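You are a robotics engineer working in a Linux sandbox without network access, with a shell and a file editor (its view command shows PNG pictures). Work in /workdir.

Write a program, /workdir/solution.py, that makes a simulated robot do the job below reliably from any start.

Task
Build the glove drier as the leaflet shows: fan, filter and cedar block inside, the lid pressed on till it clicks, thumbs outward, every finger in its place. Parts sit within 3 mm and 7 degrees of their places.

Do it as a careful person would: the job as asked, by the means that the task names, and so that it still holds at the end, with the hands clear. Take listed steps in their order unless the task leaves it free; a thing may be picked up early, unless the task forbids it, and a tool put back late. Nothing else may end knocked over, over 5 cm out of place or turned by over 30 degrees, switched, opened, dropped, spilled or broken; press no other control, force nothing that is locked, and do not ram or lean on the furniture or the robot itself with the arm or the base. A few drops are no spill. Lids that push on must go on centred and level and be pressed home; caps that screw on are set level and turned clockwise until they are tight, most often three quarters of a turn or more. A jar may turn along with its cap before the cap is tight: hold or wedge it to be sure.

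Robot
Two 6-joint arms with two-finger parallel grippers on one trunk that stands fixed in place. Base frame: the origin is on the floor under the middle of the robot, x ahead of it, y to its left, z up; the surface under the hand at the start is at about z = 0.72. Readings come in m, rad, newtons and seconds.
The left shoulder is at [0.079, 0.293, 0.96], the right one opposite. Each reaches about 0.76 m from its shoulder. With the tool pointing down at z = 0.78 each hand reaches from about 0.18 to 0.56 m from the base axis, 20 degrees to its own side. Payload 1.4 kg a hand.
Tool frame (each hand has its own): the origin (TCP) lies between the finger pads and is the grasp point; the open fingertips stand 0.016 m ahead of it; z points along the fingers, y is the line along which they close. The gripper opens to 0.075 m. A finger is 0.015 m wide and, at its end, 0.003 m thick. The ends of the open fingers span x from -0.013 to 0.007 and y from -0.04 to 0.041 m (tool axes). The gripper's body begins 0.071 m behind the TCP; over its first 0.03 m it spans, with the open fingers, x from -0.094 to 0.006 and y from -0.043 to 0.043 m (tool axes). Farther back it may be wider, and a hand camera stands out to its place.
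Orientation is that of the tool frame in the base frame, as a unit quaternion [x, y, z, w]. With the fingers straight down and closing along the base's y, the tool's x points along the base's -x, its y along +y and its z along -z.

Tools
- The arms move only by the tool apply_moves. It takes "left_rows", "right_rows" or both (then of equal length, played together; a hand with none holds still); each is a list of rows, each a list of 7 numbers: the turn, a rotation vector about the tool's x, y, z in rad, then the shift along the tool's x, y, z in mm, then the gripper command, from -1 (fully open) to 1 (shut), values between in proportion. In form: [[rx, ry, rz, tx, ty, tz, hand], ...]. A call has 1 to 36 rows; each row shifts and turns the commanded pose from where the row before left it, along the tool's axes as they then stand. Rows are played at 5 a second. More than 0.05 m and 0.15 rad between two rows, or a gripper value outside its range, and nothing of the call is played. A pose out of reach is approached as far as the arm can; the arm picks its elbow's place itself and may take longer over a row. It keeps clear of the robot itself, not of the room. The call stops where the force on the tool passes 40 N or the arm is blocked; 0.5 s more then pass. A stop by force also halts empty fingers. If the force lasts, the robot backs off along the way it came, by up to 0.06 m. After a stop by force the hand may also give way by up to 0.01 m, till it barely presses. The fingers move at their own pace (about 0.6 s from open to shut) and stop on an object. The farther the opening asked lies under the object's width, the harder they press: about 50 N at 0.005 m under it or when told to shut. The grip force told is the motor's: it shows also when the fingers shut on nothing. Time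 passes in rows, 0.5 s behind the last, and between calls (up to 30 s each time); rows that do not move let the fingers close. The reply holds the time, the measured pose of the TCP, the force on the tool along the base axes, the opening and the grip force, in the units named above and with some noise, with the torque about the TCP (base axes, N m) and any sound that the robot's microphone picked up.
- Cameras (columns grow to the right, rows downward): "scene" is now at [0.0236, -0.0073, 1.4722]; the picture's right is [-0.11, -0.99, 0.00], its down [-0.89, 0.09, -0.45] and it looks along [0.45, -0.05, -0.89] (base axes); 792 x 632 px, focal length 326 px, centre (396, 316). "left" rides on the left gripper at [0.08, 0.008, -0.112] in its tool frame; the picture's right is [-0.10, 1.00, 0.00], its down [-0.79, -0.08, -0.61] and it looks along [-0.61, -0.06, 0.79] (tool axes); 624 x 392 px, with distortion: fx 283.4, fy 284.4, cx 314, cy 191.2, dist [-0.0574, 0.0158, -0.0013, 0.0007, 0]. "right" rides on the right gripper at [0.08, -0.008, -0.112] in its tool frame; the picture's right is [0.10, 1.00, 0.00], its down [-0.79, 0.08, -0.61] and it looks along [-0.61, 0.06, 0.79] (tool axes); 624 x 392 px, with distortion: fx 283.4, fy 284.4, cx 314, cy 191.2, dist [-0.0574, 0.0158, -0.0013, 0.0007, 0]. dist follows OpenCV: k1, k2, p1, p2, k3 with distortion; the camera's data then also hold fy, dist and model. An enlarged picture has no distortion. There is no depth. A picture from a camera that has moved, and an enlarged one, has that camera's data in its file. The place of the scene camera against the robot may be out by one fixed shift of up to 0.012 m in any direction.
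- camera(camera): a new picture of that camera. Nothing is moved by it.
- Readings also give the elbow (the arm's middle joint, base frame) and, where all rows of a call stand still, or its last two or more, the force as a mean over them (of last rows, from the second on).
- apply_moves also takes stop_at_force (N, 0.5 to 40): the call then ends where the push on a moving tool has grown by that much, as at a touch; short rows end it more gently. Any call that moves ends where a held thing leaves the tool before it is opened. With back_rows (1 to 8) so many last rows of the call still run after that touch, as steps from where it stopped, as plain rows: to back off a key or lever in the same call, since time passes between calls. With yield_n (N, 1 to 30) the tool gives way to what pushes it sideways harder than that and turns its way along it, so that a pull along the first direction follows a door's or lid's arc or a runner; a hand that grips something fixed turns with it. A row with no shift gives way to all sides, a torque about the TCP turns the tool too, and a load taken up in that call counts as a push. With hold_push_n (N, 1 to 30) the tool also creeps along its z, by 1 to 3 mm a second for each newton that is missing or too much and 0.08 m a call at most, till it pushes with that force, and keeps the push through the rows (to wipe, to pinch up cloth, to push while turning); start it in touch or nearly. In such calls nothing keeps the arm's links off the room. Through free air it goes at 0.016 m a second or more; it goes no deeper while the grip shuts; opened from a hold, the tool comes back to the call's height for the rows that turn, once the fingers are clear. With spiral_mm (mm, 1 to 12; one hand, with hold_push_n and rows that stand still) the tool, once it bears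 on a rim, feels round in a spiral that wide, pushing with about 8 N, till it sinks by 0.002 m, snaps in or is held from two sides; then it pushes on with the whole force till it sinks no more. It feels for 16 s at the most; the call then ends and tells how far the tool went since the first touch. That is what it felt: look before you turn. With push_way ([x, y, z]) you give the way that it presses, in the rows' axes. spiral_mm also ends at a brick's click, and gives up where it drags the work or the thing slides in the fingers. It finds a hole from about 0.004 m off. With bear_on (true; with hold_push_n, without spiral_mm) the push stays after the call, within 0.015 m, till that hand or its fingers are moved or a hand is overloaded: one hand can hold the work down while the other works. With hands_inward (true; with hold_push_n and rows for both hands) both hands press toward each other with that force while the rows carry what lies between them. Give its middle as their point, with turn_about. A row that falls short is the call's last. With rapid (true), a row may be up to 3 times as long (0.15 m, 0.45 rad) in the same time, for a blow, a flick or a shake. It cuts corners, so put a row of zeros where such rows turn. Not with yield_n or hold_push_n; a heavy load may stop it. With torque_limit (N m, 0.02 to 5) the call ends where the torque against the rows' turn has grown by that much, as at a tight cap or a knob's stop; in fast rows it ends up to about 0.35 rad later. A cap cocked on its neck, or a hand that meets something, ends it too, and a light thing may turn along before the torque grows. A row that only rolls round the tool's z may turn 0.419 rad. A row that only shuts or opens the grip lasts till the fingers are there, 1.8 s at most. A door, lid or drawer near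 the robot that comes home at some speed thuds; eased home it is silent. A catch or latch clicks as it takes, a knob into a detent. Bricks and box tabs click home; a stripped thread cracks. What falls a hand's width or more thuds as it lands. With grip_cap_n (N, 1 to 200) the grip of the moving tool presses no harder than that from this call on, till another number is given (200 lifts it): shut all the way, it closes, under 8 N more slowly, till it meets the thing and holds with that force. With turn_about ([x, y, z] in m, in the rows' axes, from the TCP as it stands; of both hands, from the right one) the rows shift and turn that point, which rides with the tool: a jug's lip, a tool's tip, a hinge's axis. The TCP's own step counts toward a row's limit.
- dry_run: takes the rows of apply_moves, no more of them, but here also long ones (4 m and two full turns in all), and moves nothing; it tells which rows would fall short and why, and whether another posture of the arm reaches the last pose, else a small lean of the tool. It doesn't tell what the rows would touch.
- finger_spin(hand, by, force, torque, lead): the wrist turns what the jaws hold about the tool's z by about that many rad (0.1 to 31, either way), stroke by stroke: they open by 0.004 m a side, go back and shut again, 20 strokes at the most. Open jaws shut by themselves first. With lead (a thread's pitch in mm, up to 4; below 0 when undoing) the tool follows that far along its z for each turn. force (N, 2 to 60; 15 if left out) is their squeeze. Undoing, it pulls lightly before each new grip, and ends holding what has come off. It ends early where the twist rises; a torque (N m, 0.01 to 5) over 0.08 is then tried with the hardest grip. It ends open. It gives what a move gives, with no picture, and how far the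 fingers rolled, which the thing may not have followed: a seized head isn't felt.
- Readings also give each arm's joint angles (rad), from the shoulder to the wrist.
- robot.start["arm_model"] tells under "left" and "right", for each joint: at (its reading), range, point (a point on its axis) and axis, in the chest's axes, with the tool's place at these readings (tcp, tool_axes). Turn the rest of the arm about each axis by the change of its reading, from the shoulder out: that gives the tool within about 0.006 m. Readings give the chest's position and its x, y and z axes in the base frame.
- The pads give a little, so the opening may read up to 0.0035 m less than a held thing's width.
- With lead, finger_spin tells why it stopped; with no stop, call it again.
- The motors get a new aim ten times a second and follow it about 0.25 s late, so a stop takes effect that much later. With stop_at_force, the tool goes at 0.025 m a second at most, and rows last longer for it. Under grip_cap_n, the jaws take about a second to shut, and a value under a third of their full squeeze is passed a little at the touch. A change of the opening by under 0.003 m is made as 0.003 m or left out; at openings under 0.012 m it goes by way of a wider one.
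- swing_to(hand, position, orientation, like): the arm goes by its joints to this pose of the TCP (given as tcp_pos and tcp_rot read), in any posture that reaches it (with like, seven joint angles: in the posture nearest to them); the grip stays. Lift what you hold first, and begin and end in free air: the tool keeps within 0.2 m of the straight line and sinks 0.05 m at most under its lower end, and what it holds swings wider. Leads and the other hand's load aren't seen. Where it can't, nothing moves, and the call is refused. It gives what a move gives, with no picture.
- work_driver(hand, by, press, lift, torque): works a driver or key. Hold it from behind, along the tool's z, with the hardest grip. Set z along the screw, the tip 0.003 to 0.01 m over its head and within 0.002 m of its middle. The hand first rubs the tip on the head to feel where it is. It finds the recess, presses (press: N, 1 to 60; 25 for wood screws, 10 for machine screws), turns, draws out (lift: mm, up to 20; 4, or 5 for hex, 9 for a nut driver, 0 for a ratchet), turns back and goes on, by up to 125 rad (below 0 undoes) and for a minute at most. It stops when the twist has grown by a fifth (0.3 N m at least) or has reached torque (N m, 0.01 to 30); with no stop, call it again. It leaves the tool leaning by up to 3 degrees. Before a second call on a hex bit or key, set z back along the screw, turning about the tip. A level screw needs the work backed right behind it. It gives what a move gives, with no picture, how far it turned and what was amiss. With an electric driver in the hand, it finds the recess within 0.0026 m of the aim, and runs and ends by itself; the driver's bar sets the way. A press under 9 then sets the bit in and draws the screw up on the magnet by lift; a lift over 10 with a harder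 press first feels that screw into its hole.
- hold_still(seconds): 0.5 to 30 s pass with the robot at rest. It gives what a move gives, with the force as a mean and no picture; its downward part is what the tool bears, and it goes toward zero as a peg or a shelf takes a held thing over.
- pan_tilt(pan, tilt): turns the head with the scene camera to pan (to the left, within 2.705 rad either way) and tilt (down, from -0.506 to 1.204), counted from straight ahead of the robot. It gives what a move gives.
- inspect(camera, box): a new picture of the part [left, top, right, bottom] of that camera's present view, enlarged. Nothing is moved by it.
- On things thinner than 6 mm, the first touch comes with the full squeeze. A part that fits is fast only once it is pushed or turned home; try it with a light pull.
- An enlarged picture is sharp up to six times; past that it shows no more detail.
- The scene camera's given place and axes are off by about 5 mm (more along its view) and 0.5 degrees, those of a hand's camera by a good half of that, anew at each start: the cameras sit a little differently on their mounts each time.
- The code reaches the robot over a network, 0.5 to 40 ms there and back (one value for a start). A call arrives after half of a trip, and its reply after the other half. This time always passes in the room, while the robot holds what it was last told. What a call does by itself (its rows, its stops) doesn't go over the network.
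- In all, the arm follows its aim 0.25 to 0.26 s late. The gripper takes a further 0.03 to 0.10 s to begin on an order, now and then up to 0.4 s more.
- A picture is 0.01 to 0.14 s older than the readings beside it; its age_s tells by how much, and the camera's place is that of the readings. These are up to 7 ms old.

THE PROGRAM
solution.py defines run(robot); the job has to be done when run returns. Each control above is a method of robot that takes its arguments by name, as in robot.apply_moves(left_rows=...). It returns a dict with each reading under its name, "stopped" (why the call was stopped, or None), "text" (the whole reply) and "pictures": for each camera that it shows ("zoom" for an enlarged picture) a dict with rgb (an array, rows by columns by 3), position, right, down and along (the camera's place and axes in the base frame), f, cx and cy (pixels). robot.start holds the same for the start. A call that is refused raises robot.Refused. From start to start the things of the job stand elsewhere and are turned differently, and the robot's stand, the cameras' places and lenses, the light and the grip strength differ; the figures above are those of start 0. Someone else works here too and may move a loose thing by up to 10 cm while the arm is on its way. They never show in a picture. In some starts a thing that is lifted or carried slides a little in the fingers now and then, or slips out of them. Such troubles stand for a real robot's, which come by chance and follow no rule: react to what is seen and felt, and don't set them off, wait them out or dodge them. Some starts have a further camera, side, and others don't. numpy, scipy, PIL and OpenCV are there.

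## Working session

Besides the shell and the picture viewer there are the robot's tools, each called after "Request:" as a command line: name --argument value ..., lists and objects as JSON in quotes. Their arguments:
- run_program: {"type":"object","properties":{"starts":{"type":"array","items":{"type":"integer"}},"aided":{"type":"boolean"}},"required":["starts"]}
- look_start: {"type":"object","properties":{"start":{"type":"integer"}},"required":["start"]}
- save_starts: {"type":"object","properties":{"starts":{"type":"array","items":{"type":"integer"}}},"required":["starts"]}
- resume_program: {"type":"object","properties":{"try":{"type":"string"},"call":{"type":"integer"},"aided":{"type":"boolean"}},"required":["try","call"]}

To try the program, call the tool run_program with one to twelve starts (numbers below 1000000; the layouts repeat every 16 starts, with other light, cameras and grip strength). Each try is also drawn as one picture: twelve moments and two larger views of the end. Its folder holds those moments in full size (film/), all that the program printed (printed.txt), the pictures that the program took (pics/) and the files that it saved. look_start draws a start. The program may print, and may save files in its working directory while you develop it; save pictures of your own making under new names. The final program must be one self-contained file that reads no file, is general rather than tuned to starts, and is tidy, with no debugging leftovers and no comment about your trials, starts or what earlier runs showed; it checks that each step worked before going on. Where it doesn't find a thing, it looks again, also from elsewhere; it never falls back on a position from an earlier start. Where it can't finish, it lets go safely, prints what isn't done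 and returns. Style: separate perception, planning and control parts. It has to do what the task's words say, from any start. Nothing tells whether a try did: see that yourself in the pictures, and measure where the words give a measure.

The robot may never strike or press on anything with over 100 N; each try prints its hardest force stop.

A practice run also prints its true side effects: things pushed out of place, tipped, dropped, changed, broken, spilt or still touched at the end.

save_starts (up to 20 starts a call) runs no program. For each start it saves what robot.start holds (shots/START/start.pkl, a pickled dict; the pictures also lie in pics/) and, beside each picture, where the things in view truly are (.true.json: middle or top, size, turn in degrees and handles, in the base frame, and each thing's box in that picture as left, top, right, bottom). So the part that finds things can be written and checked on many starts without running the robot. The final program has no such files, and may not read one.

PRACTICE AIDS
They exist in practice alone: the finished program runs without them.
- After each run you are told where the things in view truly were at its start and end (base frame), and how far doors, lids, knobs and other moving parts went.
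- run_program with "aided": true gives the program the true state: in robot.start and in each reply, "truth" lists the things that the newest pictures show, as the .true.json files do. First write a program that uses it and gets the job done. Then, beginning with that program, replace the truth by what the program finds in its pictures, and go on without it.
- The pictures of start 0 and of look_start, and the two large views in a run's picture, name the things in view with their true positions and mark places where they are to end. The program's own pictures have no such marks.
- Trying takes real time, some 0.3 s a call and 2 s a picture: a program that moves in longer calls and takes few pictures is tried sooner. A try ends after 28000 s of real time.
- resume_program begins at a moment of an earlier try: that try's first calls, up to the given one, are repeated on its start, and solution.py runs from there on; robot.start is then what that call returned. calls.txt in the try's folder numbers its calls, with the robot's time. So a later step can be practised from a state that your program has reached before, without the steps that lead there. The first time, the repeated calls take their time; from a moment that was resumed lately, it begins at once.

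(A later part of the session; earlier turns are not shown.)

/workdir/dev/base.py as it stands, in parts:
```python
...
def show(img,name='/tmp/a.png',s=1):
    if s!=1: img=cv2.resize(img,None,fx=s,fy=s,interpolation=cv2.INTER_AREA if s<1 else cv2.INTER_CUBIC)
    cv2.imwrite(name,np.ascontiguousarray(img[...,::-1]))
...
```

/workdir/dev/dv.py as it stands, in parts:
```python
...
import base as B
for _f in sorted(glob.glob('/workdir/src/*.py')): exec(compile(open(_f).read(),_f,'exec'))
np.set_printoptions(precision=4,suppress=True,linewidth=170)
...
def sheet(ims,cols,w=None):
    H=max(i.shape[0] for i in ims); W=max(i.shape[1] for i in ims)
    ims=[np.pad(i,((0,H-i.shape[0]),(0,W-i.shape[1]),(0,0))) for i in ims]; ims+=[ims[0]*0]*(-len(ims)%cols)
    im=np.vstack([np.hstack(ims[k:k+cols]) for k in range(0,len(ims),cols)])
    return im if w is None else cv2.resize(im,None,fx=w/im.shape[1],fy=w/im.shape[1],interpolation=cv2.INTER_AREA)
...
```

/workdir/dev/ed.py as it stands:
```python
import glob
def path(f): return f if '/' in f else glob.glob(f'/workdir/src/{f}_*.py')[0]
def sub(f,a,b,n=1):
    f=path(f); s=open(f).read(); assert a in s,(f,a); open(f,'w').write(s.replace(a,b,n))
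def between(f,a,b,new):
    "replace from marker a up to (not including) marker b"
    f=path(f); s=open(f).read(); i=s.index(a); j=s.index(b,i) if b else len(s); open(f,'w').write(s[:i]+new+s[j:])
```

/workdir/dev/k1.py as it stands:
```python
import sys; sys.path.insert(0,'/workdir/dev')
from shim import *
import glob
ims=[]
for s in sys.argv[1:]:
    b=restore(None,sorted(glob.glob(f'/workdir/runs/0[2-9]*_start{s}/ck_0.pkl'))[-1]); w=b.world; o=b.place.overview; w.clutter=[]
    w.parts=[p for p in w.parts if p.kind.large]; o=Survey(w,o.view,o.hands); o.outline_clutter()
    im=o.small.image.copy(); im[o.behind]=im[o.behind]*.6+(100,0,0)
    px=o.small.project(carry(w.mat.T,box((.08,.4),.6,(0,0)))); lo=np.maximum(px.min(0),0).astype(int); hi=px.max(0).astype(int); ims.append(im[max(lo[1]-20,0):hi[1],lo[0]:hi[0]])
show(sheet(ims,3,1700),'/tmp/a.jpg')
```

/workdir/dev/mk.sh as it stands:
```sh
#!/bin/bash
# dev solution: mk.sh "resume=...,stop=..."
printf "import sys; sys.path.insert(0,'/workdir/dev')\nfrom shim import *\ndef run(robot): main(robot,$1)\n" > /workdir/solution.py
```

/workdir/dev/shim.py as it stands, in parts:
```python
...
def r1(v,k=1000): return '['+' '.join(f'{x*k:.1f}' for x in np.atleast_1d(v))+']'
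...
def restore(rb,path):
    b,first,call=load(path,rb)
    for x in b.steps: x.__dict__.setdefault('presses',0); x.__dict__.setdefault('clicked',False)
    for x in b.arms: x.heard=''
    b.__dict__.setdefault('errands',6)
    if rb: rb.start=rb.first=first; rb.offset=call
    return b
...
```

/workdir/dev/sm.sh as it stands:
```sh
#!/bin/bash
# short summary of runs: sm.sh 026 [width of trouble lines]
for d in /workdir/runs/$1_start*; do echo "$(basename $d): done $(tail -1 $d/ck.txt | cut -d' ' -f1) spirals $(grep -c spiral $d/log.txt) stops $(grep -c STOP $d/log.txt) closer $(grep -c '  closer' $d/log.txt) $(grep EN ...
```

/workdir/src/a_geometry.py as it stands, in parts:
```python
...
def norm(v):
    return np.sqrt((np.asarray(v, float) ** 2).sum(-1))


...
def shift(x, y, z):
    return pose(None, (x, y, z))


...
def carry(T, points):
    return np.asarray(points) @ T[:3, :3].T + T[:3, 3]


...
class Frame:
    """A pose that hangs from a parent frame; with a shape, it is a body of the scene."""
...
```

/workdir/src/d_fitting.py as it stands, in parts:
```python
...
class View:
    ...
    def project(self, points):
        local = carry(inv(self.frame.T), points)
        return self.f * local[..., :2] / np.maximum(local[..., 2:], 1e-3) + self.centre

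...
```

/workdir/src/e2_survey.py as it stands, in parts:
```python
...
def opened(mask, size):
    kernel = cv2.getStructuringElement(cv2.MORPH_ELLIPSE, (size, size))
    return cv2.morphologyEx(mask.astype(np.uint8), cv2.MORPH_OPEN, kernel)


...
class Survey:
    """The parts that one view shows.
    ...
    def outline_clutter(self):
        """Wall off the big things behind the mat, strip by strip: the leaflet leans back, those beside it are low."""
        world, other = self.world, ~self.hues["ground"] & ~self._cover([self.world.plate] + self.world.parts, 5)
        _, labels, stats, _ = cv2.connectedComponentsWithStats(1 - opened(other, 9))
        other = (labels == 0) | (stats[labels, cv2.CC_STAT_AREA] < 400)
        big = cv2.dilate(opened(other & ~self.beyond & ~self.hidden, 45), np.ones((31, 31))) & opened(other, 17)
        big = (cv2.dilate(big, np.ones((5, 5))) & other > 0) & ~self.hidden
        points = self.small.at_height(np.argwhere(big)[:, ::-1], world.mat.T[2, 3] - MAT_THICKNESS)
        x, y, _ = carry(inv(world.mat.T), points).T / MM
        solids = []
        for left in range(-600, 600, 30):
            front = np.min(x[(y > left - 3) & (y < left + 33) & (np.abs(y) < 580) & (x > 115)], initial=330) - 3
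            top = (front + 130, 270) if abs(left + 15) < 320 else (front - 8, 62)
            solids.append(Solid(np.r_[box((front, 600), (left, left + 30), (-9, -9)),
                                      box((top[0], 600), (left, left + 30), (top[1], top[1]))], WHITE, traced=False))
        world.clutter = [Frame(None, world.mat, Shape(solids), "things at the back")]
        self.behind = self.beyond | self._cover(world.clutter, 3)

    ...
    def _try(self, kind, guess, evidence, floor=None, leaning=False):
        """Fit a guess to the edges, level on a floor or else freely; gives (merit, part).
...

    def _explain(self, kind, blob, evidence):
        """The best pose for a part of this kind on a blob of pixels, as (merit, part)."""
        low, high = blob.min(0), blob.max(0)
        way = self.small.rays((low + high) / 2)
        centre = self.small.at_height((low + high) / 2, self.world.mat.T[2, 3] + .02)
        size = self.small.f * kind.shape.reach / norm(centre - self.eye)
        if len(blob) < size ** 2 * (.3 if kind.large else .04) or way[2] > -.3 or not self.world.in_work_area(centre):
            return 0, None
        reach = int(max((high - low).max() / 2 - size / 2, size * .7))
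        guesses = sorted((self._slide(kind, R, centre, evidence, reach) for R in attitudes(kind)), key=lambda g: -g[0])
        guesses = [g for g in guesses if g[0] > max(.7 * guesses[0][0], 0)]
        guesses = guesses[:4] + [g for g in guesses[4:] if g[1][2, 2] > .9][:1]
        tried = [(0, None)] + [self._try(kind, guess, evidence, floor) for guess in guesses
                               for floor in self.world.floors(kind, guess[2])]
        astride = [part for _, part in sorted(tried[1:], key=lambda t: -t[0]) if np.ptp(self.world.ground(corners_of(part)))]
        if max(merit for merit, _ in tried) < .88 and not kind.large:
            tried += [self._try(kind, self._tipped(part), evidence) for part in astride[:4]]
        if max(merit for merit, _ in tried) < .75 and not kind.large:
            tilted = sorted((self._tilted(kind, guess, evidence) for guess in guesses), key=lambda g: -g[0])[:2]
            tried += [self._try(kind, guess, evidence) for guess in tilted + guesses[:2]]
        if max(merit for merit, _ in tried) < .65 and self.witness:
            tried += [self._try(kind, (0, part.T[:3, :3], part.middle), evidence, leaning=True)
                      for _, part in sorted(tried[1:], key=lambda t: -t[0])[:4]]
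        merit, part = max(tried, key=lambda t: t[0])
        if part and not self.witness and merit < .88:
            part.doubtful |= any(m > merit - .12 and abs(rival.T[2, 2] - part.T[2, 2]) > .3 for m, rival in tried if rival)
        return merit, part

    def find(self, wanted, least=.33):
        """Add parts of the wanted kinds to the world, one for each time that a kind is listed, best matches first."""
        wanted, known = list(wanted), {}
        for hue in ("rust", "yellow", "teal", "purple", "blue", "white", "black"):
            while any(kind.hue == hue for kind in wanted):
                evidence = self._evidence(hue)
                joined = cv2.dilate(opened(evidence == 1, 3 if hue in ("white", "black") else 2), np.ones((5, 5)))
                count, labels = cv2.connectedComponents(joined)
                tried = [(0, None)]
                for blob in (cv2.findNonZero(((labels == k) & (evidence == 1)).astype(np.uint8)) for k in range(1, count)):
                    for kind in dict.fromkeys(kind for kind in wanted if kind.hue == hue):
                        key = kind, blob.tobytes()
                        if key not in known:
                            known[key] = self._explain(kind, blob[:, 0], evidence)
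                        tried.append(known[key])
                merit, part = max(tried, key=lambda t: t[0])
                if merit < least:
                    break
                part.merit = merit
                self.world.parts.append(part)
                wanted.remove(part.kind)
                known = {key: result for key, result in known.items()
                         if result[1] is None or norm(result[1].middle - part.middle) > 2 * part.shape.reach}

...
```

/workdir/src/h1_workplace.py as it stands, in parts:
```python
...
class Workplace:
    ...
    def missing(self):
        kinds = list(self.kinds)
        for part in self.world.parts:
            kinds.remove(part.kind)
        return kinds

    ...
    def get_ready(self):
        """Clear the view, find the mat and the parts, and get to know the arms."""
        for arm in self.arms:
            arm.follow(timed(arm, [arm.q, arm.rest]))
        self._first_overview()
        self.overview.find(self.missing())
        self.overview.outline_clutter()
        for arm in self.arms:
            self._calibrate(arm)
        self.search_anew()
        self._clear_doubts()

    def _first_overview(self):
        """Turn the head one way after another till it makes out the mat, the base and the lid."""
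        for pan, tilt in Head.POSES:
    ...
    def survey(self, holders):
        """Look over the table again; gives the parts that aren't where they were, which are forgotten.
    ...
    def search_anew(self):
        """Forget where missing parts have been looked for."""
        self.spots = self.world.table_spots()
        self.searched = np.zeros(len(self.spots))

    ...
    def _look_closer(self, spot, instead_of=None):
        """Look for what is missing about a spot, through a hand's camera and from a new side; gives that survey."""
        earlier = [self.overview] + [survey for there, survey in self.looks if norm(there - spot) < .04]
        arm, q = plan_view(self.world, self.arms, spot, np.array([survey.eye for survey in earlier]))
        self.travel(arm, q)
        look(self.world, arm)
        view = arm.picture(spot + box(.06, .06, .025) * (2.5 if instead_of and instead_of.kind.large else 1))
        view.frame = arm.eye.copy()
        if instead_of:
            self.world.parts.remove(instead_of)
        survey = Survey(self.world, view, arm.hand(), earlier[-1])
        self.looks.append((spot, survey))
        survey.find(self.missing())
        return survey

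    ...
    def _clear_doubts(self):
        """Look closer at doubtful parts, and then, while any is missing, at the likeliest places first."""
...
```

View /tmp/a.jpg

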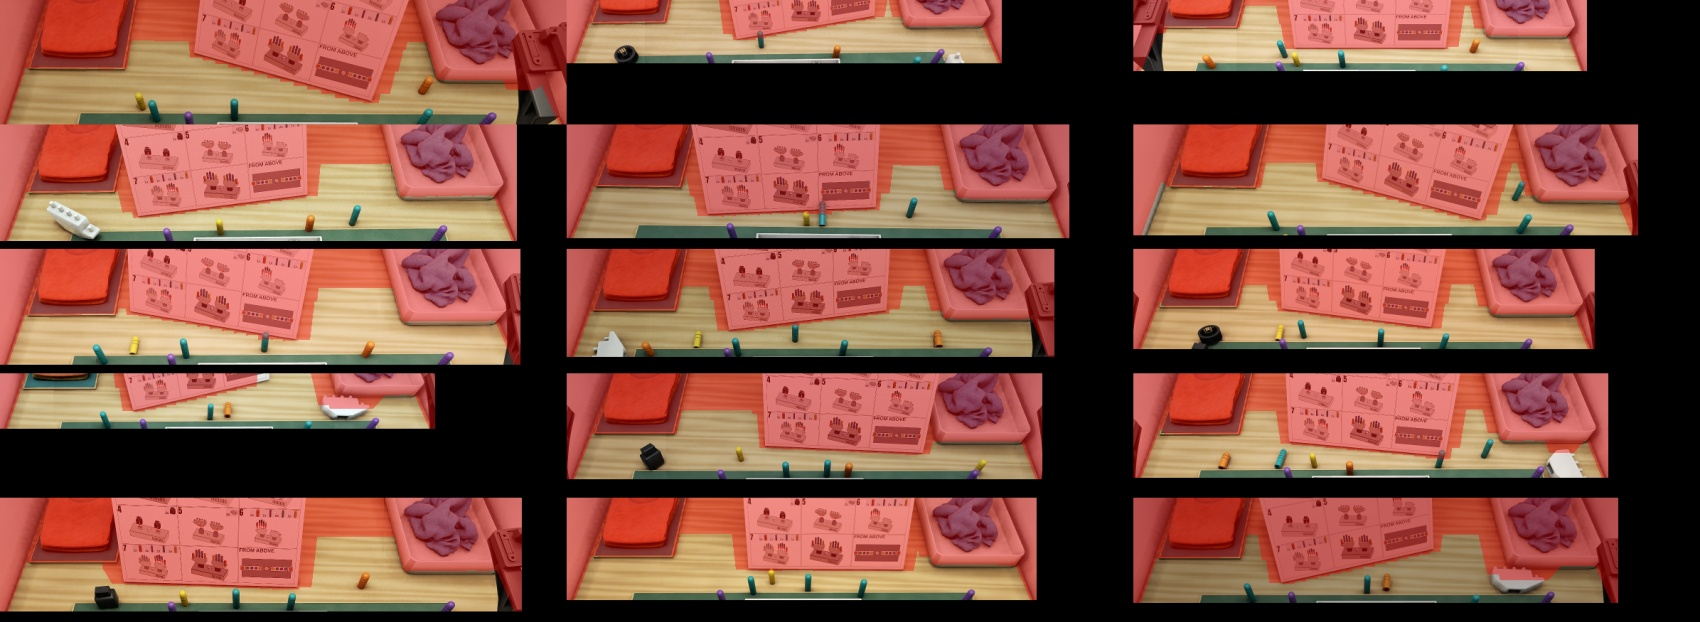

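```bash
cd /workdir; python3 - <<'E'
import sys; sys.path.insert(0,'dev')
from ed import *
sub('e2',"""        big = cv2.dilate(opened(other & ~self.beyond & ~self.hidden, 45), np.ones((31, 31))) & opened(other, 17)
""","""        cores, pieces = opened(other & ~self.beyond & ~self.hidden, 45), cv2.connectedComponents(opened(other, 17))[1]
        big = cv2.dilate(cores, np.ones((31, 31))) & np.isin(pieces, pieces[(cores > 0) & (pieces > 0)])
""")
E
python3 dev/k1.py 44 47 60 39; grep -n "stamp" src/e2*.py
```

```text
106:        stamp = np.zeros((high - low)[::-1], np.float32)
107:        View(stamp, self.small.f, self.small.centre - low, self.view.frame).paint(stamp, kind.shape, T)
109:        _, best, _, at = cv2.minMaxLoc(cv2.matchTemplate(window, stamp, cv2.TM_CCORR))
```

View /tmp/a.jpg

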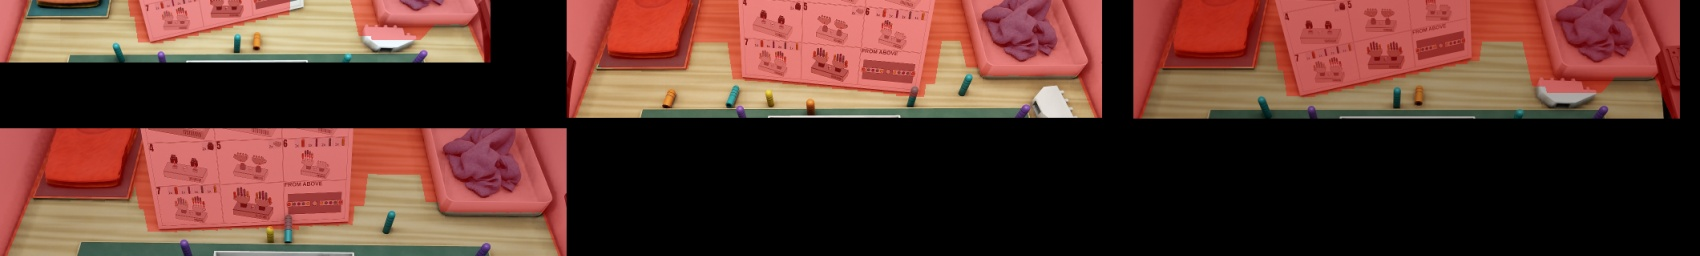

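```bash
cd /workdir; cat > dev/k2.py <<'E'
import sys; sys.path.insert(0,'/workdir/dev')
from shim import *
ims=[]
for d in sys.argv[1:]:
    b=restore(None,f'/workdir/runs/{d}/ck_0.pkl'); w=b.world; o=b.place.overview; w.clutter=[]
    w.parts=[p for p in w.parts if p.kind.large]
    o=Survey(w,o.view,o.hands)
    px=o.small.project(carry(w.mat.T,box((.1,.27),(-.5,-.25),(0,0)))); lo=np.maximum(px.min(0),0).astype(int); hi=px.max(0).astype(int); s=np.s_[lo[1]:hi[1],lo[0]:hi[0]]
    g=o.hues['ground']
    for im in (o.small.image, np.dstack([g*255]*3), np.dstack([opened(~g,9)*255]*3)): ims.append(cv2.resize(im[s].astype(np.uint8),None,fx=3,fy=3,interpolation=cv2.INTER_NEAREST))
show(sheet(ims,3,1300),'/tmp/a.jpg')
E
python3 dev/k2.py 029_start60 028_start44
```

```text
(no output)
```

View /tmp/a.jpg

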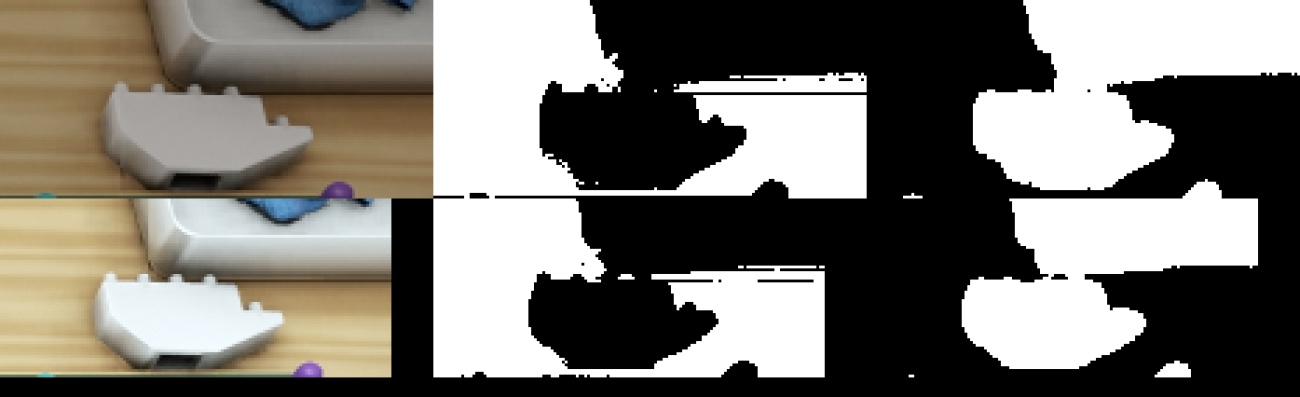

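```bash
cd /workdir; grep -E "closer|!!" runs/029_start60/log.txt | cut -c1-200 | head -20; cat dev/c1.py; cat > dev/o1.py <<'E'
# replay the overview detection of a snapshot
import sys; sys.path.insert(0,'/workdir/dev')
from shim import *
for d in sys.argv[1:]:
    b=restore(None,f'/workdir/runs/{d}/ck_0.pkl'); w=b.world; o=b.place.overview; w.clutter=[]; old=w.parts
    w.parts=[]; o=Survey(w,o.view,o.hands); o.outline_clutter(); o.find([BASE,LID]); o.find(b.place.missing()); o.outline_clutter()
    print(d,'missing',[k.name for k in b.place.missing()])
    for p in w.parts:
        q=min([x for x in old if x.kind is p.kind]+[Frame(shift(9,9,9),None,p.shape)],key=lambda x:norm(x.middle-p.middle))
        if p.doubtful or norm(q.middle-p.middle)>.004 or p.kind is PALM: print('  ',p.name,'?'*int(p.doubtful),round(p.merit,2),r1(p.middle),round(np.arccos(p.T[2,2])/DEG),'was',r1(q.middle))
E
python3 dev/o1.py 029_start60 028_start44
```

```text
  closer [619.3 -79.3 729.0] thumb -> thumb 0.94 [619.4 -79.4 729.0] tilt 90 
  closer [545.4 -459.8 737.0] long finger -> long finger 0.96 [526.8 -442.6 766.5] tilt 0  palm? 0.48 [621.5 -410.3 735.1] tilt 85 
  closer [377.9 414.0 753.9] wrist tube -> wrist tube? 0.56 [377.4 413.2 753.7] tilt 14 
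  closer [621.5 -410.3 735.1] palm ->
  closer [377.4 413.2 753.7] wrist tube -> wrist tube? 0.60 [378.7 414.5 753.8] tilt 14 
  closer [601.0 -377.9 735.0] None ->
  closer [541.8 -167.7 735.0] None ->
  closer [483.1 222.5 735.0] None ->
  closer [510.2 -617.6 735.0] None ->
  closer [542.4 12.3 735.0] None ->
  closer [210.4 -556.5 735.0] None ->
  closer [360.8 -437.1 735.0] None ->
  closer [363.9 432.9 735.0] None ->
  closer [483.6 372.5 735.0] None ->
  closer [603.3 282.1 735.0] None ->
  closer [273.5 343.2 735.0] None ->
  closer [421.1 -347.3 735.0] None ->
  closer [541.3 -287.7 735.0] None ->
  closer [572.9 162.2 735.0] None ->
  closer [423.2 252.7 735.0] None ->
# replay closer looks: c1.py glob...
import sys; sys.path.insert(0,'/workdir/dev')
from shim import *
ims=[]
for f in sorted(sum([glob.glob('/workdir/runs/'+a+'c.pkl') for a in sys.argv[1:]],[])):
    s,wanted=load(f); w=s.world; known=list(w.parts); s.find(wanted); new=[p for p in w.parts if p not in known]
    L=pickle.load(open(f.split('/ov')[0]+'/log.pkl','rb')); tr=L[0][2].get('truth',[]); base=w.all_of(BASE)[0]; o=''
    for p in new:
        c=[t for t in tr if TK[t['name']] is p.kind]; mid=carry(inv(w.mat.T),p.middle)
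        M=pose(rot(Z*(tr[0]['yaw']+90)*DEG),np.r_[tr[0]['centre'][:2],.729]); mid=carry(M,mid)
        t=min(c,key=lambda t:norm(t['centre']-mid)); e=mid-t['centre']
        o+=f" {p.name}{'?'*int(p.doubtful)} {p.merit:.2f} tilt {np.arccos(p.T[2,2])/DEG:.0f}"+(f"/{t.get('tilt',0)} e {norm(e)*1e3:.1f}" if norm(e)<.03 else '')+(f" dir {np.arctan2(p.T[1,2],p.T[0,2])/DEG:.0f}" if p.T[2,2]<.5 else '')
    print(f[-14:-12]+'/'+f[-7:-5],o or 'LOST '+wanted[0].name); ims.append(cv2.resize(draw(s.view,w.parts,w.bodies(),most=160),None,fx=.7,fy=.7,interpolation=cv2.INTER_AREA))
show(sheet(ims[:12],4),'/tmp/a.jpg')
029_start60 missing []
   thumb ? 0.94 [619.3 -79.3 729.0] 90 was [619.4 -79.4 729.0]
   long finger ? 0.94 [545.4 -459.8 737.0] 90 was [526.8 -442.6 766.5]
   palm  0.81 [443.6 196.9 768.0] 0 was [443.6 196.9 768.0]
   palm ? 0.61 [620.2 -410.8 734.0] 90 was [443.6 196.9 768.0]
   wrist tube ? 0.71 [377.9 414.0 753.9] 14 was [378.7 414.5 753.8]
028_start44 missing []
   thumb ? 0.93 [611.0 -91.2 729.0] 90 was [616.4 -91.5 727.9]
   long finger ? 0.94 [543.5 -473.5 737.0] 90 was [525.0 -456.8 766.5]
   palm  0.84 [438.3 183.7 768.0] 0 was [438.3 183.7 768.0]
   palm ? 0.55 [618.4 -423.8 734.0] 90 was [619.8 -424.3 734.0]
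   wrist tube ? 0.76 [346.7 -356.1 758.4] 1 was [346.5 -356.7 758.0]
   wrist tube ? 0.72 [370.8 399.3 755.6] 14 was [372.2 401.0 752.6]
```

```bash
cd /workdir; python3 - <<'E'
import sys; sys.path.insert(0,'dev')
from ed import *
sub('e2',"""    def _explain(self, kind, blob, evidence):
        \"\"\"The best pose for a part of this kind on a blob of pixels, as (merit, part).\"\"\"""","""    def _explain(self, kind, blob, evidence, hints):
        \"\"\"The best pose for a part of this kind on a blob of pixels, as (merit, part).\"\"\"""")
sub('e2',"""        tried = [(0, None)] + [self._try(kind, guess, evidence, floor) for guess in guesses
""","""        guesses += [(0, hint.T[:3, :3], hint.middle) for hint in hints if hint.kind is kind and norm(hint.middle - centre) < .05]
        tried = [(0, None)] + [self._try(kind, guess, evidence, floor) for guess in guesses
""")
sub('e2',"""    def find(self, wanted, least=.33):
        \"\"\"Add parts of the wanted kinds to the world, one for each time that a kind is listed, best matches first.\"\"\"""",
"""    def find(self, wanted, hints=(), least=.33):
        \"\"\"Add parts of the wanted kinds to the world, one for each time that a kind is listed, best matches first.

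        The `hints` are parts as another view has suggested them.
        \"\"\"""")
sub('e2',"self._explain(kind, blob[:, 0], evidence)","self._explain(kind, blob[:, 0], evidence, hints)")
sub('h1',"        survey.find(self.missing())\n        return survey","        survey.find(self.missing(), [instead_of] if instead_of else [])\n        return survey")
sub('h1',"""        self.search_anew()
        self._clear_doubts()

    def _first""","""        self.search_anew()
        self._clear_doubts()
        self.overview.outline_clutter()

    def _first""")
E
cat > dev/build.sh <<'E'
#!/bin/bash
# single-file build -> $1 (default /workdir/solution.py)
cd /workdir; python3 - "${1:-/workdir/solution.py}" <<'P'
import glob,sys
s='\n\n'.join(open(f).read().rstrip('\n')+'\n' for f in sorted(glob.glob('src/*.py')))
s=s.replace("                part.merit = merit\n","")
open(sys.argv[1],'w').write(s); compile(s,'solution','exec')
P
E
chmod +x dev/build.sh; dev/build.sh /tmp/sol.py; wc /tmp/sol.py; grep -n "def _try" -A3 src/e2*.py | head; python3 dev/o1.py 029_start60; dev/mk.sh "troubles=8,limit=2400"
```

```text
  2752  17268 139371 /tmp/sol.py
141:    def _try(self, kind, guess, evidence, floor=None, leaning=False):
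142-        """Fit a guess to the edges, level on a floor or else freely; gives (merit, part).
143-
144-        For a part that may be `leaning` on something, what this picture can't tell is sought in the witnesses'.
029_start60 missing []
   thumb ? 0.94 [619.3 -79.3 729.0] 90 was [619.4 -79.4 729.0]
   long finger ? 0.94 [545.4 -459.8 737.0] 90 was [526.8 -442.6 766.5]
   palm  0.81 [443.6 196.9 768.0] 0 was [443.6 196.9 768.0]
   palm ? 0.61 [620.2 -410.8 734.0] 90 was [443.6 196.9 768.0]
   wrist tube ? 0.71 [377.9 414.0 753.9] 14 was [378.7 414.5 753.8]
```

Request:
run_program --starts '[54,56,62,64]' --aided true

```text
start 54: the program ran to its end; ended at 715 s after 746 calls; force stops 0; side effects: none; picture: runs/031_start54/film.png
truly, at the start (base frame, m): glove drier base middle [0.47, 0.0, 0.752], turned -90.0 degrees; fan wheel middle [0.427, 0.251, 0.741], turned 8.0 degrees; air filter middle [0.364, -0.265, 0.744], turned -165.0 degrees; cedar block middle [0.435, -0.21, 0.741], turned -66.0 degrees; wrist tube middle [0.285, 0.429, 0.758], turned 44.0 degrees; drier palm middle [0.576, 0.416, 0.768], turned -120.0 degrees; little finger tube middle [0.568, 0.086, 0.754], turned 113.0 degrees; medium finger tube middle [0.388, 0.417, 0.761], turned 174.0 degrees; long finger tube middle [0.525, 0.195, 0.766], turned -90.0 degrees; medium finger tube middle [0.493, 0.225, 0.761], turned 163.0 degrees; thumb tube middle [0.362, 0.223, 0.753], turned 31.0 degrees; wrist tube middle [0.287, -0.218, 0.758], turned -109.0 degrees; drier palm middle [0.288, -0.432, 0.768], turned 149.0 degrees; little finger tube middle [0.307, -0.163, 0.754], turned 179.0 degrees; medium finger tube middle [0.485, -0.258, 0.761], turned -128.0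 degrees; long finger tube middle [0.525, -0.395, 0.766], turned -90.0 degrees
truly, at the end (base frame, m): glove drier base middle [0.45, -0.014, 0.752], turned -91.0 degrees; fan wheel middle [0.427, 0.251, 0.741], turned 8.0 degrees; air filter middle [0.448, -0.094, 0.752], turned -91.0 degrees; cedar block middle [0.452, 0.074, 0.749], turned -91.0 degrees; wrist tube middle [0.285, 0.429, 0.758], turned 44.0 degrees; drier palm middle [0.576, 0.416, 0.768], turned -120.0 degrees; little finger tube middle [0.568, 0.086, 0.754], turned 113.0 degrees; medium finger tube middle [0.388, 0.417, 0.761], turned 174.0 degrees; long finger tube middle [0.525, 0.195, 0.766], turned -90.0 degrees; medium finger tube middle [0.493, 0.225, 0.761], turned 163.0 degrees; thumb tube middle [0.362, 0.223, 0.753], turned 31.0 degrees; wrist tube middle [0.287, -0.218, 0.758], turned -109.0 degrees; little finger tube middle [0.307, -0.163, 0.754], turned 179.0 degrees; medium finger tube middle [0.485, -0.258, 0.761], turned -128.0 degrees; long finger tube middle [0.525, -0.395, 0.766], turned -90.0 degrees; medium finger tube middle [0.599, -0.227, 0.752], turned -179.0 degrees

start 56: the program ran to its end; ended at 1370 s after 1262 calls; force stops 0; side effects: none; picture: runs/031_start56/film.png
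truly, at the start (base frame, m): glove drier base middle [0.426, -0.034, 0.752], turned -89.0 degrees; fan wheel middle [0.248, 0.216, 0.741], turned -115.0 degrees; air filter middle [0.334, -0.24, 0.744], turned 180.0 degrees; cedar block middle [0.237, -0.44, 0.741], turned -27.0 degrees; wrist tube middle [0.393, 0.394, 0.758], turned 121.0 degrees; drier palm middle [0.329, 0.336, 0.768], turned -89.0 degrees; little finger tube middle [0.47, 0.198, 0.754], turned 76.0 degrees; medium finger tube middle [0.257, 0.316, 0.761], turned -98.0 degrees; long finger tube middle [0.478, 0.162, 0.766], turned -89.0 degrees; medium finger tube middle [0.523, 0.236, 0.761], turned -158.0 degrees; thumb tube middle [0.383, 0.17, 0.753], turned 149.0 degrees; wrist tube middle [0.244, -0.286, 0.758], turned -156.0 degrees; drier palm middle [0.386, -0.264, 0.768], turned -105.0 degrees; little finger tube middle [0.343, -0.445, 0.754], turned -106.0 degrees; long finger tube middle [0.488, -0.428, 0.766], turned -89.0 degrees; medium finger tube middle [0.523, -0.347, 0.761], turned -172.0 degrees
truly, at the end (base frame, m): glove drier base middle [0.427, -0.034, 0.752], turned -89.0 degrees; fan wheel middle [0.427, -0.034, 0.753], turned 137.0 degrees; air filter middle [0.428, -0.114, 0.752], turned 91.0 degrees; wrist tube middle [0.425, 0.039, 0.809], turned 91.0 degrees; drier palm middle [0.425, 0.052, 0.859], turned 91.0 degrees; little finger tube middle [0.426, 0.003, 0.907], turned 107.0 degrees; medium finger tube middle [0.425, 0.026, 0.914], turned -22.0 degrees; long finger tube middle [0.424, 0.05, 0.92], turned -118.0 degrees; medium finger tube middle [0.424, 0.074, 0.914], turned 174.0 degrees; thumb tube middle [0.424, 0.102, 0.882], turned -166.0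 degrees; wrist tube middle [0.429, -0.106, 0.809], turned -90.0 degrees; drier palm middle [0.429, -0.119, 0.859], turned -89.0 degrees; little finger tube middle [0.428, -0.069, 0.907], turned -137.0 degrees; medium finger tube middle [0.556, -0.242, 0.728], turned -15.0 degrees; long finger tube middle [0.488, -0.428, 0.766], turned -89.0 degrees; medium finger tube middle [0.429, -0.093, 0.914], turned -62.0 degrees

start 62: the program ran to its end; ended at 1336 s after 1240 calls; force stops 0; side effects: none; picture: runs/031_start62/film.png
truly, at the start (base frame, m): glove drier base middle [0.42, -0.05, 0.752], turned -90.0 degrees; fan wheel middle [0.299, 0.192, 0.741], turned -77.0 degrees; air filter middle [0.394, -0.483, 0.744], turned 179.0 degrees; cedar block middle [0.29, -0.374, 0.741], turned 169.0 degrees; wrist tube middle [0.524, 0.305, 0.758], turned 96.0 degrees; drier palm middle [0.218, 0.368, 0.768], turned -128.0 degrees; little finger tube middle [0.522, 0.128, 0.754], turned 53.0 degrees; medium finger tube middle [0.37, 0.378, 0.761], turned 85.0 degrees; long finger tube middle [0.475, 0.145, 0.766], turned -90.0 degrees; medium finger tube middle [0.516, 0.009, 0.761], turned -131.0 degrees; thumb tube middle [0.341, 0.32, 0.753], turned 169.0 degrees; wrist tube middle [0.207, -0.232, 0.758], turned -50.0 degrees; drier palm middle [0.379, -0.263, 0.768], turned -1.0 degrees; little finger tube middle [0.396, -0.373, 0.754], turned -173.0 degrees; medium finger tube middle [0.504, -0.114, 0.761], turned -25.0 degrees; long finger tube middle [0.475, -0.445, 0.766], turned -90.0 degrees
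truly, at the end (base frame, m): glove drier base middle [0.421, -0.049, 0.752], turned -90.0 degrees; fan wheel middle [0.421, -0.05, 0.753], turned 14.0 degrees; wrist tube middle [0.421, 0.022, 0.809], turned 90.0 degrees; drier palm middle [0.421, 0.035, 0.859], turned 91.0 degrees; little finger tube middle [0.421, -0.014, 0.907], turned 56.0 degrees; medium finger tube middle [0.421, 0.01, 0.914], turned 162.0 degrees; long finger tube middle [0.42, 0.034, 0.92], turned -119.0 degrees; medium finger tube middle [0.42, 0.058, 0.914], turned -85.0 degrees; thumb tube middle [0.42, 0.085, 0.882], turned -120.0 degrees; wrist tube middle [0.421, -0.121, 0.809], turned -90.0 degrees; drier palm middle [0.421, -0.135, 0.859], turned -90.0 degrees; little finger tube middle [0.421, -0.085, 0.907], turned 23.0 degrees; medium finger tube middle [0.421, -0.109, 0.914], turned -25.0 degrees; long finger tube middle [0.421, -0.133, 0.92], turned 76.0 degrees; medium finger tube middle [0.421, -0.157, 0.914], turned 169.0 degrees; thumb tube middle [0.421, -0.185, 0.882], turned -154.0 degrees

start 64: the program ran to its end; ended at 1415 s after 1418 calls; force stops 0; side effects: none; picture: runs/031_start64/film.png
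truly, at the start (base frame, m): glove drier base middle [0.47, 0.0, 0.752], turned -90.0 degrees; fan wheel middle [0.417, 0.377, 0.741], turned 118.0 degrees; air filter middle [0.407, -0.45, 0.743], turned -176.0 degrees; cedar block middle [0.262, -0.438, 0.741], turned -174.0 degrees; wrist tube middle [0.248, 0.256, 0.758], turned 47.0 degrees; drier palm middle [0.303, 0.202, 0.768], turned 180.0 degrees; little finger tube middle [0.615, 0.081, 0.745], turned -97.0 degrees; medium finger tube middle [0.33, 0.286, 0.761], turned 118.0 degrees; long finger tube middle [0.525, 0.195, 0.766], turned -90.0 degrees; medium finger tube middle [0.589, -0.013, 0.752], turned 60.0 degrees; thumb tube middle [0.302, 0.339, 0.753], turned 152.0 degrees; wrist tube middle [0.254, -0.376, 0.758], turned 45.0 degrees; drier palm middle [0.392, -0.289, 0.768], turned 67.0 degrees; little finger tube middle [0.422, -0.165, 0.754], turned 26.0 degrees; medium finger tube middle [0.575, 0.128, 0.761], turned -97.0 degrees; long finger tube middle [0.525, -0.395, 0.766], turned -90.0 degrees
truly, at the end (base frame, m): glove drier base middle [0.474, 0.0, 0.752], turned -97.0 degrees; fan wheel middle [0.474, 0.0, 0.753], turned -23.0 degrees; wrist tube middle [0.483, 0.072, 0.809], turned 83.0 degrees; drier palm middle [0.484, 0.086, 0.859], turned 83.0 degrees; little finger tube middle [0.478, 0.037, 0.907], turned 167.0 degrees; medium finger tube middle [0.487, 0.108, 0.914], turned 6.0 degrees; long finger tube middle [0.484, 0.085, 0.92], turned -142.0 degrees; medium finger tube middle [0.481, 0.061, 0.914], turned -6.0 degrees; thumb tube middle [0.49, 0.136, 0.882], turned -124.0 degrees; wrist tube middle [0.466, -0.071, 0.809], turned 84.0 degrees; drier palm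 middle [0.464, -0.084, 0.859], turned -96.0 degrees; little finger tube middle [0.47, -0.035, 0.907], turned 4.0 degrees; medium finger tube middle [0.467, -0.058, 0.914], turned -89.0 degrees; long finger tube middle [0.464, -0.082, 0.92], turned 38.0 degrees; medium finger tube middle [0.461, -0.106, 0.914], turned 54.0 degrees; thumb tube middle [0.458, -0.134, 0.882], turned -46.0 degrees
```

```bash
cd /workdir; dev/sm.sh 031 130 16
```

```text
031_start54: done 1 spirals 1 stops 0 closer 3 END t=714 real 1225 cpu 115 {'ap
 t=104 cedar block: the right arm was stopped: stopped in row 7 (right hand): the held thing left the tool; the commanded pose i
 t=229 filter: the filter doesn't sit right
 t=251 filter: no clear way for the right arm
 t=330 filter: the filter doesn't sit right
 t=395 filter: the filter doesn't sit right
 t=562 filter: the filter doesn't sit right
 t=589 filter: no clear way for the left arm
 t=602 the filter isn't where it was
 t=621 filter: the drier isn't seen where it was
 t=714 filter: the filter doesn't sit right
031_start56: done 16 spirals 5 stops 0 closer 28 END t=1360 real 2207 cpu 266 {'a
 t=145 cedar block: the cedar block doesn't sit right
 t=416 left wrist tube: the left wrist tube doesn't sit right
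 t=999 right index finger: the right index finger has shifted in the fingers
 t=1004 freeing the right hand: there is nowhere to put the medium finger as it is held
 t=1009 freeing the right hand: there is nowhere to put the medium finger as it is held
 t=1018 the thumb isn't where it was
 t=1018 the little finger isn't where it was
 t=1018 the medium finger isn't where it was
 t=1063 no closer look: no hand can look there
 t=1138 no closer look: no hand can look there
 t=1207 right thumb: the thumb stands otherwise than was thought
 t=1360 right index finger: no hand can get at the medium finger
 t=1360 right index finger: no hand can get at the medium finger
 t=1360 right index finger: no hand can get at the medium finger
 t=1360 right index finger: no hand can get at the medium finger
 t=1360 right index finger: no hand can get at the medium finger
031_start62: done 18 spirals 13 stops 1 closer 3 END t=1336 real 2371 cpu 221 {'a
 t=273 lid: the right arm was stopped: stopped in row 6 (right hand): the held thing left the tool; the commanded pose is now th
 t=376 left wrist tube: the hand stays 12 mm short of the wrist tube
 t=988 right thumb: the hand stays 9 mm short of the thumb
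 t=1336 the glove drier is built
031_start64: done 18 spirals 5 stops 3 closer 3 END t=1415 real 2302 cpu 285 {'a
 t=340 filter: the drier isn't seen where it was
 t=1336 right middle finger: the right middle finger has shifted in the fingers
 t=1415 the glove drier is built
```

```bash
cd /workdir; cut -c1-190 runs/031_start54/log.txt | sed -n '9,75p'
```

```text
   [9] tool 2.9/0.2 ag 0.89
  closer [573.7 -122.2 753.0] thumb -> thumb 0.88 [573.3 -121.9 753.0] tilt 0 
   [10] tool 2.9/0.3 ag 0.79
  closer [569.7 415.4 768.0] palm -> palm 0.83 [569.8 416.2 768.0] tilt 0 e-t[-6.2 0.2 -0.0] y-120.0 t0
== cedar block t=76 cedar block@[431.6 -211.9 741.0] right z[0.0 -0.5 -0.9] y[1.0 0.0 0.0]  cpu 8
   [11] tool 1.0/0.3 ag 0.75 0.95/292 d 0.3/0.3  e-t[-3.5 -1.6 -0.3] y-66.0 t0
   [12] tool 0.5/0.2 ag 0.78 0.95/292 d 0.3/0.3  e-t[-3.5 -1.8 -0.2] y-66.0 t0
   [13] tool 1.2/0.1 ag 0.69 0.66/246 d 0.9/1.2  e-t[-3.6 -2.1 0.4] y-66.0 t0
!! t=104 cedar block: the right arm was stopped: stopped in row 7 (right hand): the held thing left the tool; the commanded pose is now the measured one
   [14] tool 0.7/0.2 ag 0.87
  closer [436.6 -188.7 741.0] cedar block -> cedar block 0.92 [436.0 -189.1 741.0] tilt 0 e-t[-4.0 -2.1 -0.0] y-60.0 t0
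== cedar block t=118 cedar block@[436.0 -189.1 741.0] right z[0.5 0.0 -0.9] y[0.0 1.0 0.0]  cpu 3
   [15] tool 0.9/0.3 ag 0.75 0.94/320 d 1.2/0.5  e-t[-3.0 -2.1 -0.5] y-60.0 t0
   [16] tool 0.7/0.3 ag 0.76 0.87/320 d 0.4/0.2  e-t[-3.2 -1.9 -0.2] y-60.0 t0
   [17] tool 0.3/0.2 ag 0.73 0.64/292 d 0.6/0.5  e-t[-3.5 -1.5 0.1] y-60.0 t0
   [18] tool 2.1/0.4 ag 0.75 0.91/288 d 0.8/3.1 p[-4.8 -2.5 18.1] r[-0.2 3.8 0.6] e-t[-3.6 -2.5 -1.0] y-90.0 t1
   [19] tool 0.6/0.1 ag 0.70 0.91/290 d 0.3/0.1 p[2.6 2.2 14.4] r[0.5 -0.3 -0.4] e-t[-3.1 -1.9 -0.7] y-90.0 t3
   spiral 5 p[-0.3 -0.7 7.3] r[-0.3 0.4 -0.4] -> p[1.9 -0.9 0.5] r[-0.3 -0.4 -0.4] [0.5, -1.0, 0.7]  
   [20] tool 1.5/0.3 ag 0.68 0.88/186 d 0.1/0.4 p[0.6 0.0 0.3] r[-0.3 -0.0 -0.2] e-t[-2.8 -1.9 -0.9] y-90.0 t3
   push 5 p[1.2 0.1 0.7] r[-0.2 -0.2 -0.2] -> p[1.3 0.4 -0.5] r[0.0 -0.5 0.1] [-0.1, 3.6, 5.7]  
   [21] tool 1.2/0.1 ag 0.75 0.95/228 d 1.4/0.7  e-t[-3.5 -1.5 -1.5] y-90.0 t0
   seated [0.5 -1.3 0.7]
== filter t=173 filter@[361.2 -267.5 744.0] right z[0.3 0.0 -1.0] y[0.0 1.0 0.0]  cpu 0
   [22] tool 0.5/0.2 ag 0.83 0.86/320 d 0.2/0.5  e-t[-2.9 -2.6 -0.1] y-165.0 t0
   [23] tool 0.8/0.0 ag 0.83 0.87/320 d 0.2/0.2  e-t[-2.7 -2.7 -0.2] y-165.0 t0
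   [24] tool 0.3/0.1 ag 0.76 0.63/306 d 0.8/0.6  e-t[-2.7 -3.2 -1.0] y-165.0 t1
   [25] tool 0.7/0.2 ag 0.86 0.78/306 d 0.3/0.3 p[1.9 -0.7 52.0] r[0.3 -0.7 0.0] e-t[-3.2 -1.3 -1.3] y-90.0 t1
   [26] tool 0.5/0.3 ag 0.81 0.72/320 d 0.6/0.8 p[1.3 1.2 43.5] r[0.3 0.3 22.2] e-t[-3.8 -1.7 -0.9] y-68.0 t0
   [27] tool 0.5/0.1 ag 0.85 0.78/300 d 0.4/0.4 p[1.0 -0.9 30.8] r[-0.2 -0.7 -0.1] e-t[-2.1 -1.5 -1.6] y-90.0 t1
   [28] tool 1.5/0.2 ag 0.86 0.85/276 d 0.8/0.4 p[1.0 -0.2 24.5] r[-0.2 -0.1 -0.6] e-t[-1.9 -1.8 -0.9] y-90.0 t0
   push 5 p[1.3 -0.2 0.8] r[0.1 -0.5 0.1] -> p[1.4 -0.1 -0.6] r[0.1 -0.5 0.1] [-1.3, -1.4, 8.4]  
   [29] tool 0.6/0.1 ag 0.82 0.84/320 d 4.2/4.7  e-t[-4.7 -1.5 2.7] y-90.0 t0
   [30] tool 0.2/0.0 ag 0.81 0.83/320 d 0.8/1.1  e-t[-4.7 -1.6 3.5] y-90.0 t0
   seated [3.0 3.9 5.5]
!! t=229 filter: the filter doesn't sit right
  confirms filter True 0.46 0.5
== filter t=236 filter@[464.3 -81.6 755.5] right z[0.4 0.0 -0.9] y[0.0 1.0 0.0]  cpu 0
   [31] tool 0.3/0.1 ag 0.82 0.81/320 d 3.5/4.2  e-t[-4.4 -0.7 0.6] y-90.0 t0
   [32] tool 0.7/0.2 ag 0.81 0.78/320 d 1.0/1.5  e-t[-4.1 -0.4 -0.1] y-90.0 t0
   [33] tool 1.2/0.3 ag 0.56 0.50/240 d 1.7/2.2  e-t[-2.7 -1.0 0.5] y-90.0 t2
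!! t=251 filter: no clear way for the right arm
   [34] tool 1.5/0.2 ag 0.51 0.54/292 d 2.0/3.8 p[-5.9 -4.3 44.3] r[3.9 -0.1 1.6] e-t[-3.8 -1.1 1.9] y-90.0 t3
   [35] tool 0.5/0.2 ag 0.63 0.75/320 d 3.5/2.6 p[-2.0 -4.3 16.9] r[-1.2 2.2 -1.4] e-t[-2.5 -2.1 -0.2] y-62.0 t2
   [36] tool 0.6/0.1 ag 0.61 0.70/320 d 1.2/0.5 p[3.1 0.0 20.4] r[0.3 -0.5 0.2] e-t[-1.2 -2.0 -0.6] y-90.0 t1
   [37] tool 0.7/0.3 ag 0.71 0.86/320 d 1.3/0.4  e-t[-2.4 -2.4 -0.3] y-90.0 t0
== filter t=278 filter@[386.6 -222.4 743.7] right z[-0.1 0.0 -1.0] y[-0.0 -1.0 -0.0]  cpu 0
   [38] tool 0.3/0.1 ag 0.87 0.89/320 d 0.2/0.2  e-t[-2.4 -2.1 -0.2] y-90.0 t0
   [39] tool 0.4/0.1 ag 0.86 0.90/320 d 0.1/0.2  e-t[-2.3 -2.2 -0.3] y-90.0 t0
   [40] tool 0.3/0.1 ag 0.81 0.72/292 d 0.8/0.5  e-t[-2.3 -2.1 -0.3] y-90.0 t0
   [41] tool 0.3/0.3 ag 0.88 0.83/292 d 1.9/0.2 p[0.1 -2.8 49.8] r[-0.4 0.3 -0.2] e-t[-2.0 -1.2 -2.6] y-91.0 t0
   [42] tool 0.2/0.1 ag 0.84 0.72/294 d 1.5/0.6 p[0.7 0.8 44.9] r[0.0 0.2 21.8] e-t[-2.3 -1.6 -1.5] y-68.0 t0
   [43] tool 0.7/0.2 ag 0.85 0.77/280 d 0.5/0.3 p[0.4 0.4 30.0] r[-0.4 -0.4 0.2] e-t[-2.8 -1.9 -1.3] y-90.0 t1
   [44] tool 0.8/0.2 ag 0.85 0.83/260 d 0.7/0.4 p[1.0 -0.6 25.3] r[-0.5 -0.6 -0.8] e-t[-2.2 -2.0 -2.1] y-91.0 t1
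   [45] tool 0.2/0.1 ag 0.86 0.85/264 d 0.5/0.2 p[1.8 -0.3 24.3] r[-0.5 -0.8 -0.5] e-t[-1.5 -1.7 -3.1] y-91.0 t1
   push 10 p[0.9 -0.3 1.1] r[-0.1 -0.3 0.1] -> p[1.1 -0.2 -2.6] r[0.2 -0.2 0.3] [-1.1, -0.6, 11.0]  
   [46] tool 0.4/0.1 ag 0.81 0.78/320 d 3.6/2.8  e-t[-5.2 -1.4 2.0] y-90.0 t0
   [47] tool 0.2/0.0 ag 0.83 0.81/320 d 1.2/1.0  e-t[-5.8 -1.4 2.9] y-90.0 t0
   seated [3.4 3.3 3.8]
!! t=330 filter: the filter doesn't sit right
== filter t=336 filter@[454.2 -89.4 754.9] right z[0.6 0.0 -0.8] y[0.0 1.0 0.0]  cpu 1
   [48] tool 0.5/0.1 ag 0.80 0.73/320 d 3.4/4.7  e-t[-8.5 -1.9 0.2] y-90.0 t0
   [49] tool 0.7/0.1 ag 0.75 0.75/294 d 0.6/0.2  e-t[-8.9 -1.7 0.0] y-90.0 t0
   [50] tool 1.0/0.1 ag 0.77 0.76/314 d 4.7/2.1  e-t[-4.4 -1.5 0.5] y-90.0 t0
   [51] tool 1.2/0.2 ag 0.80 0.68/320 d 0.4/0.5 p[2.0 -0.9 55.8] r[0.1 0.7 -0.0] e-t[-4.1 -1.3 0.4] y-91.0 t1
   [52] tool 0.9/0.2 ag 0.75 0.58/320 d 1.1/0.7 p[3.8 2.3 44.0] r[-0.2 -1.1 21.5] e-t[-3.8 -1.0 -0.5] y-69.0 t2
   [53] tool 0.7/0.1 ag 0.79 0.76/320 d 0.3/0.4 p[-0.4 -0.2 30.8] r[0.3 -0.4 -0.1] e-t[-3.7 -1.7 -0.6] y-91.0 t1
   [54] tool 0.4/0.0 ag 0.78 0.77/316 d 0.1/0.1 p[-0.4 0.0 26.5] r[0.2 -0.1 -0.0] e-t[-3.6 -1.4 0.1] y-91.0 t1
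```

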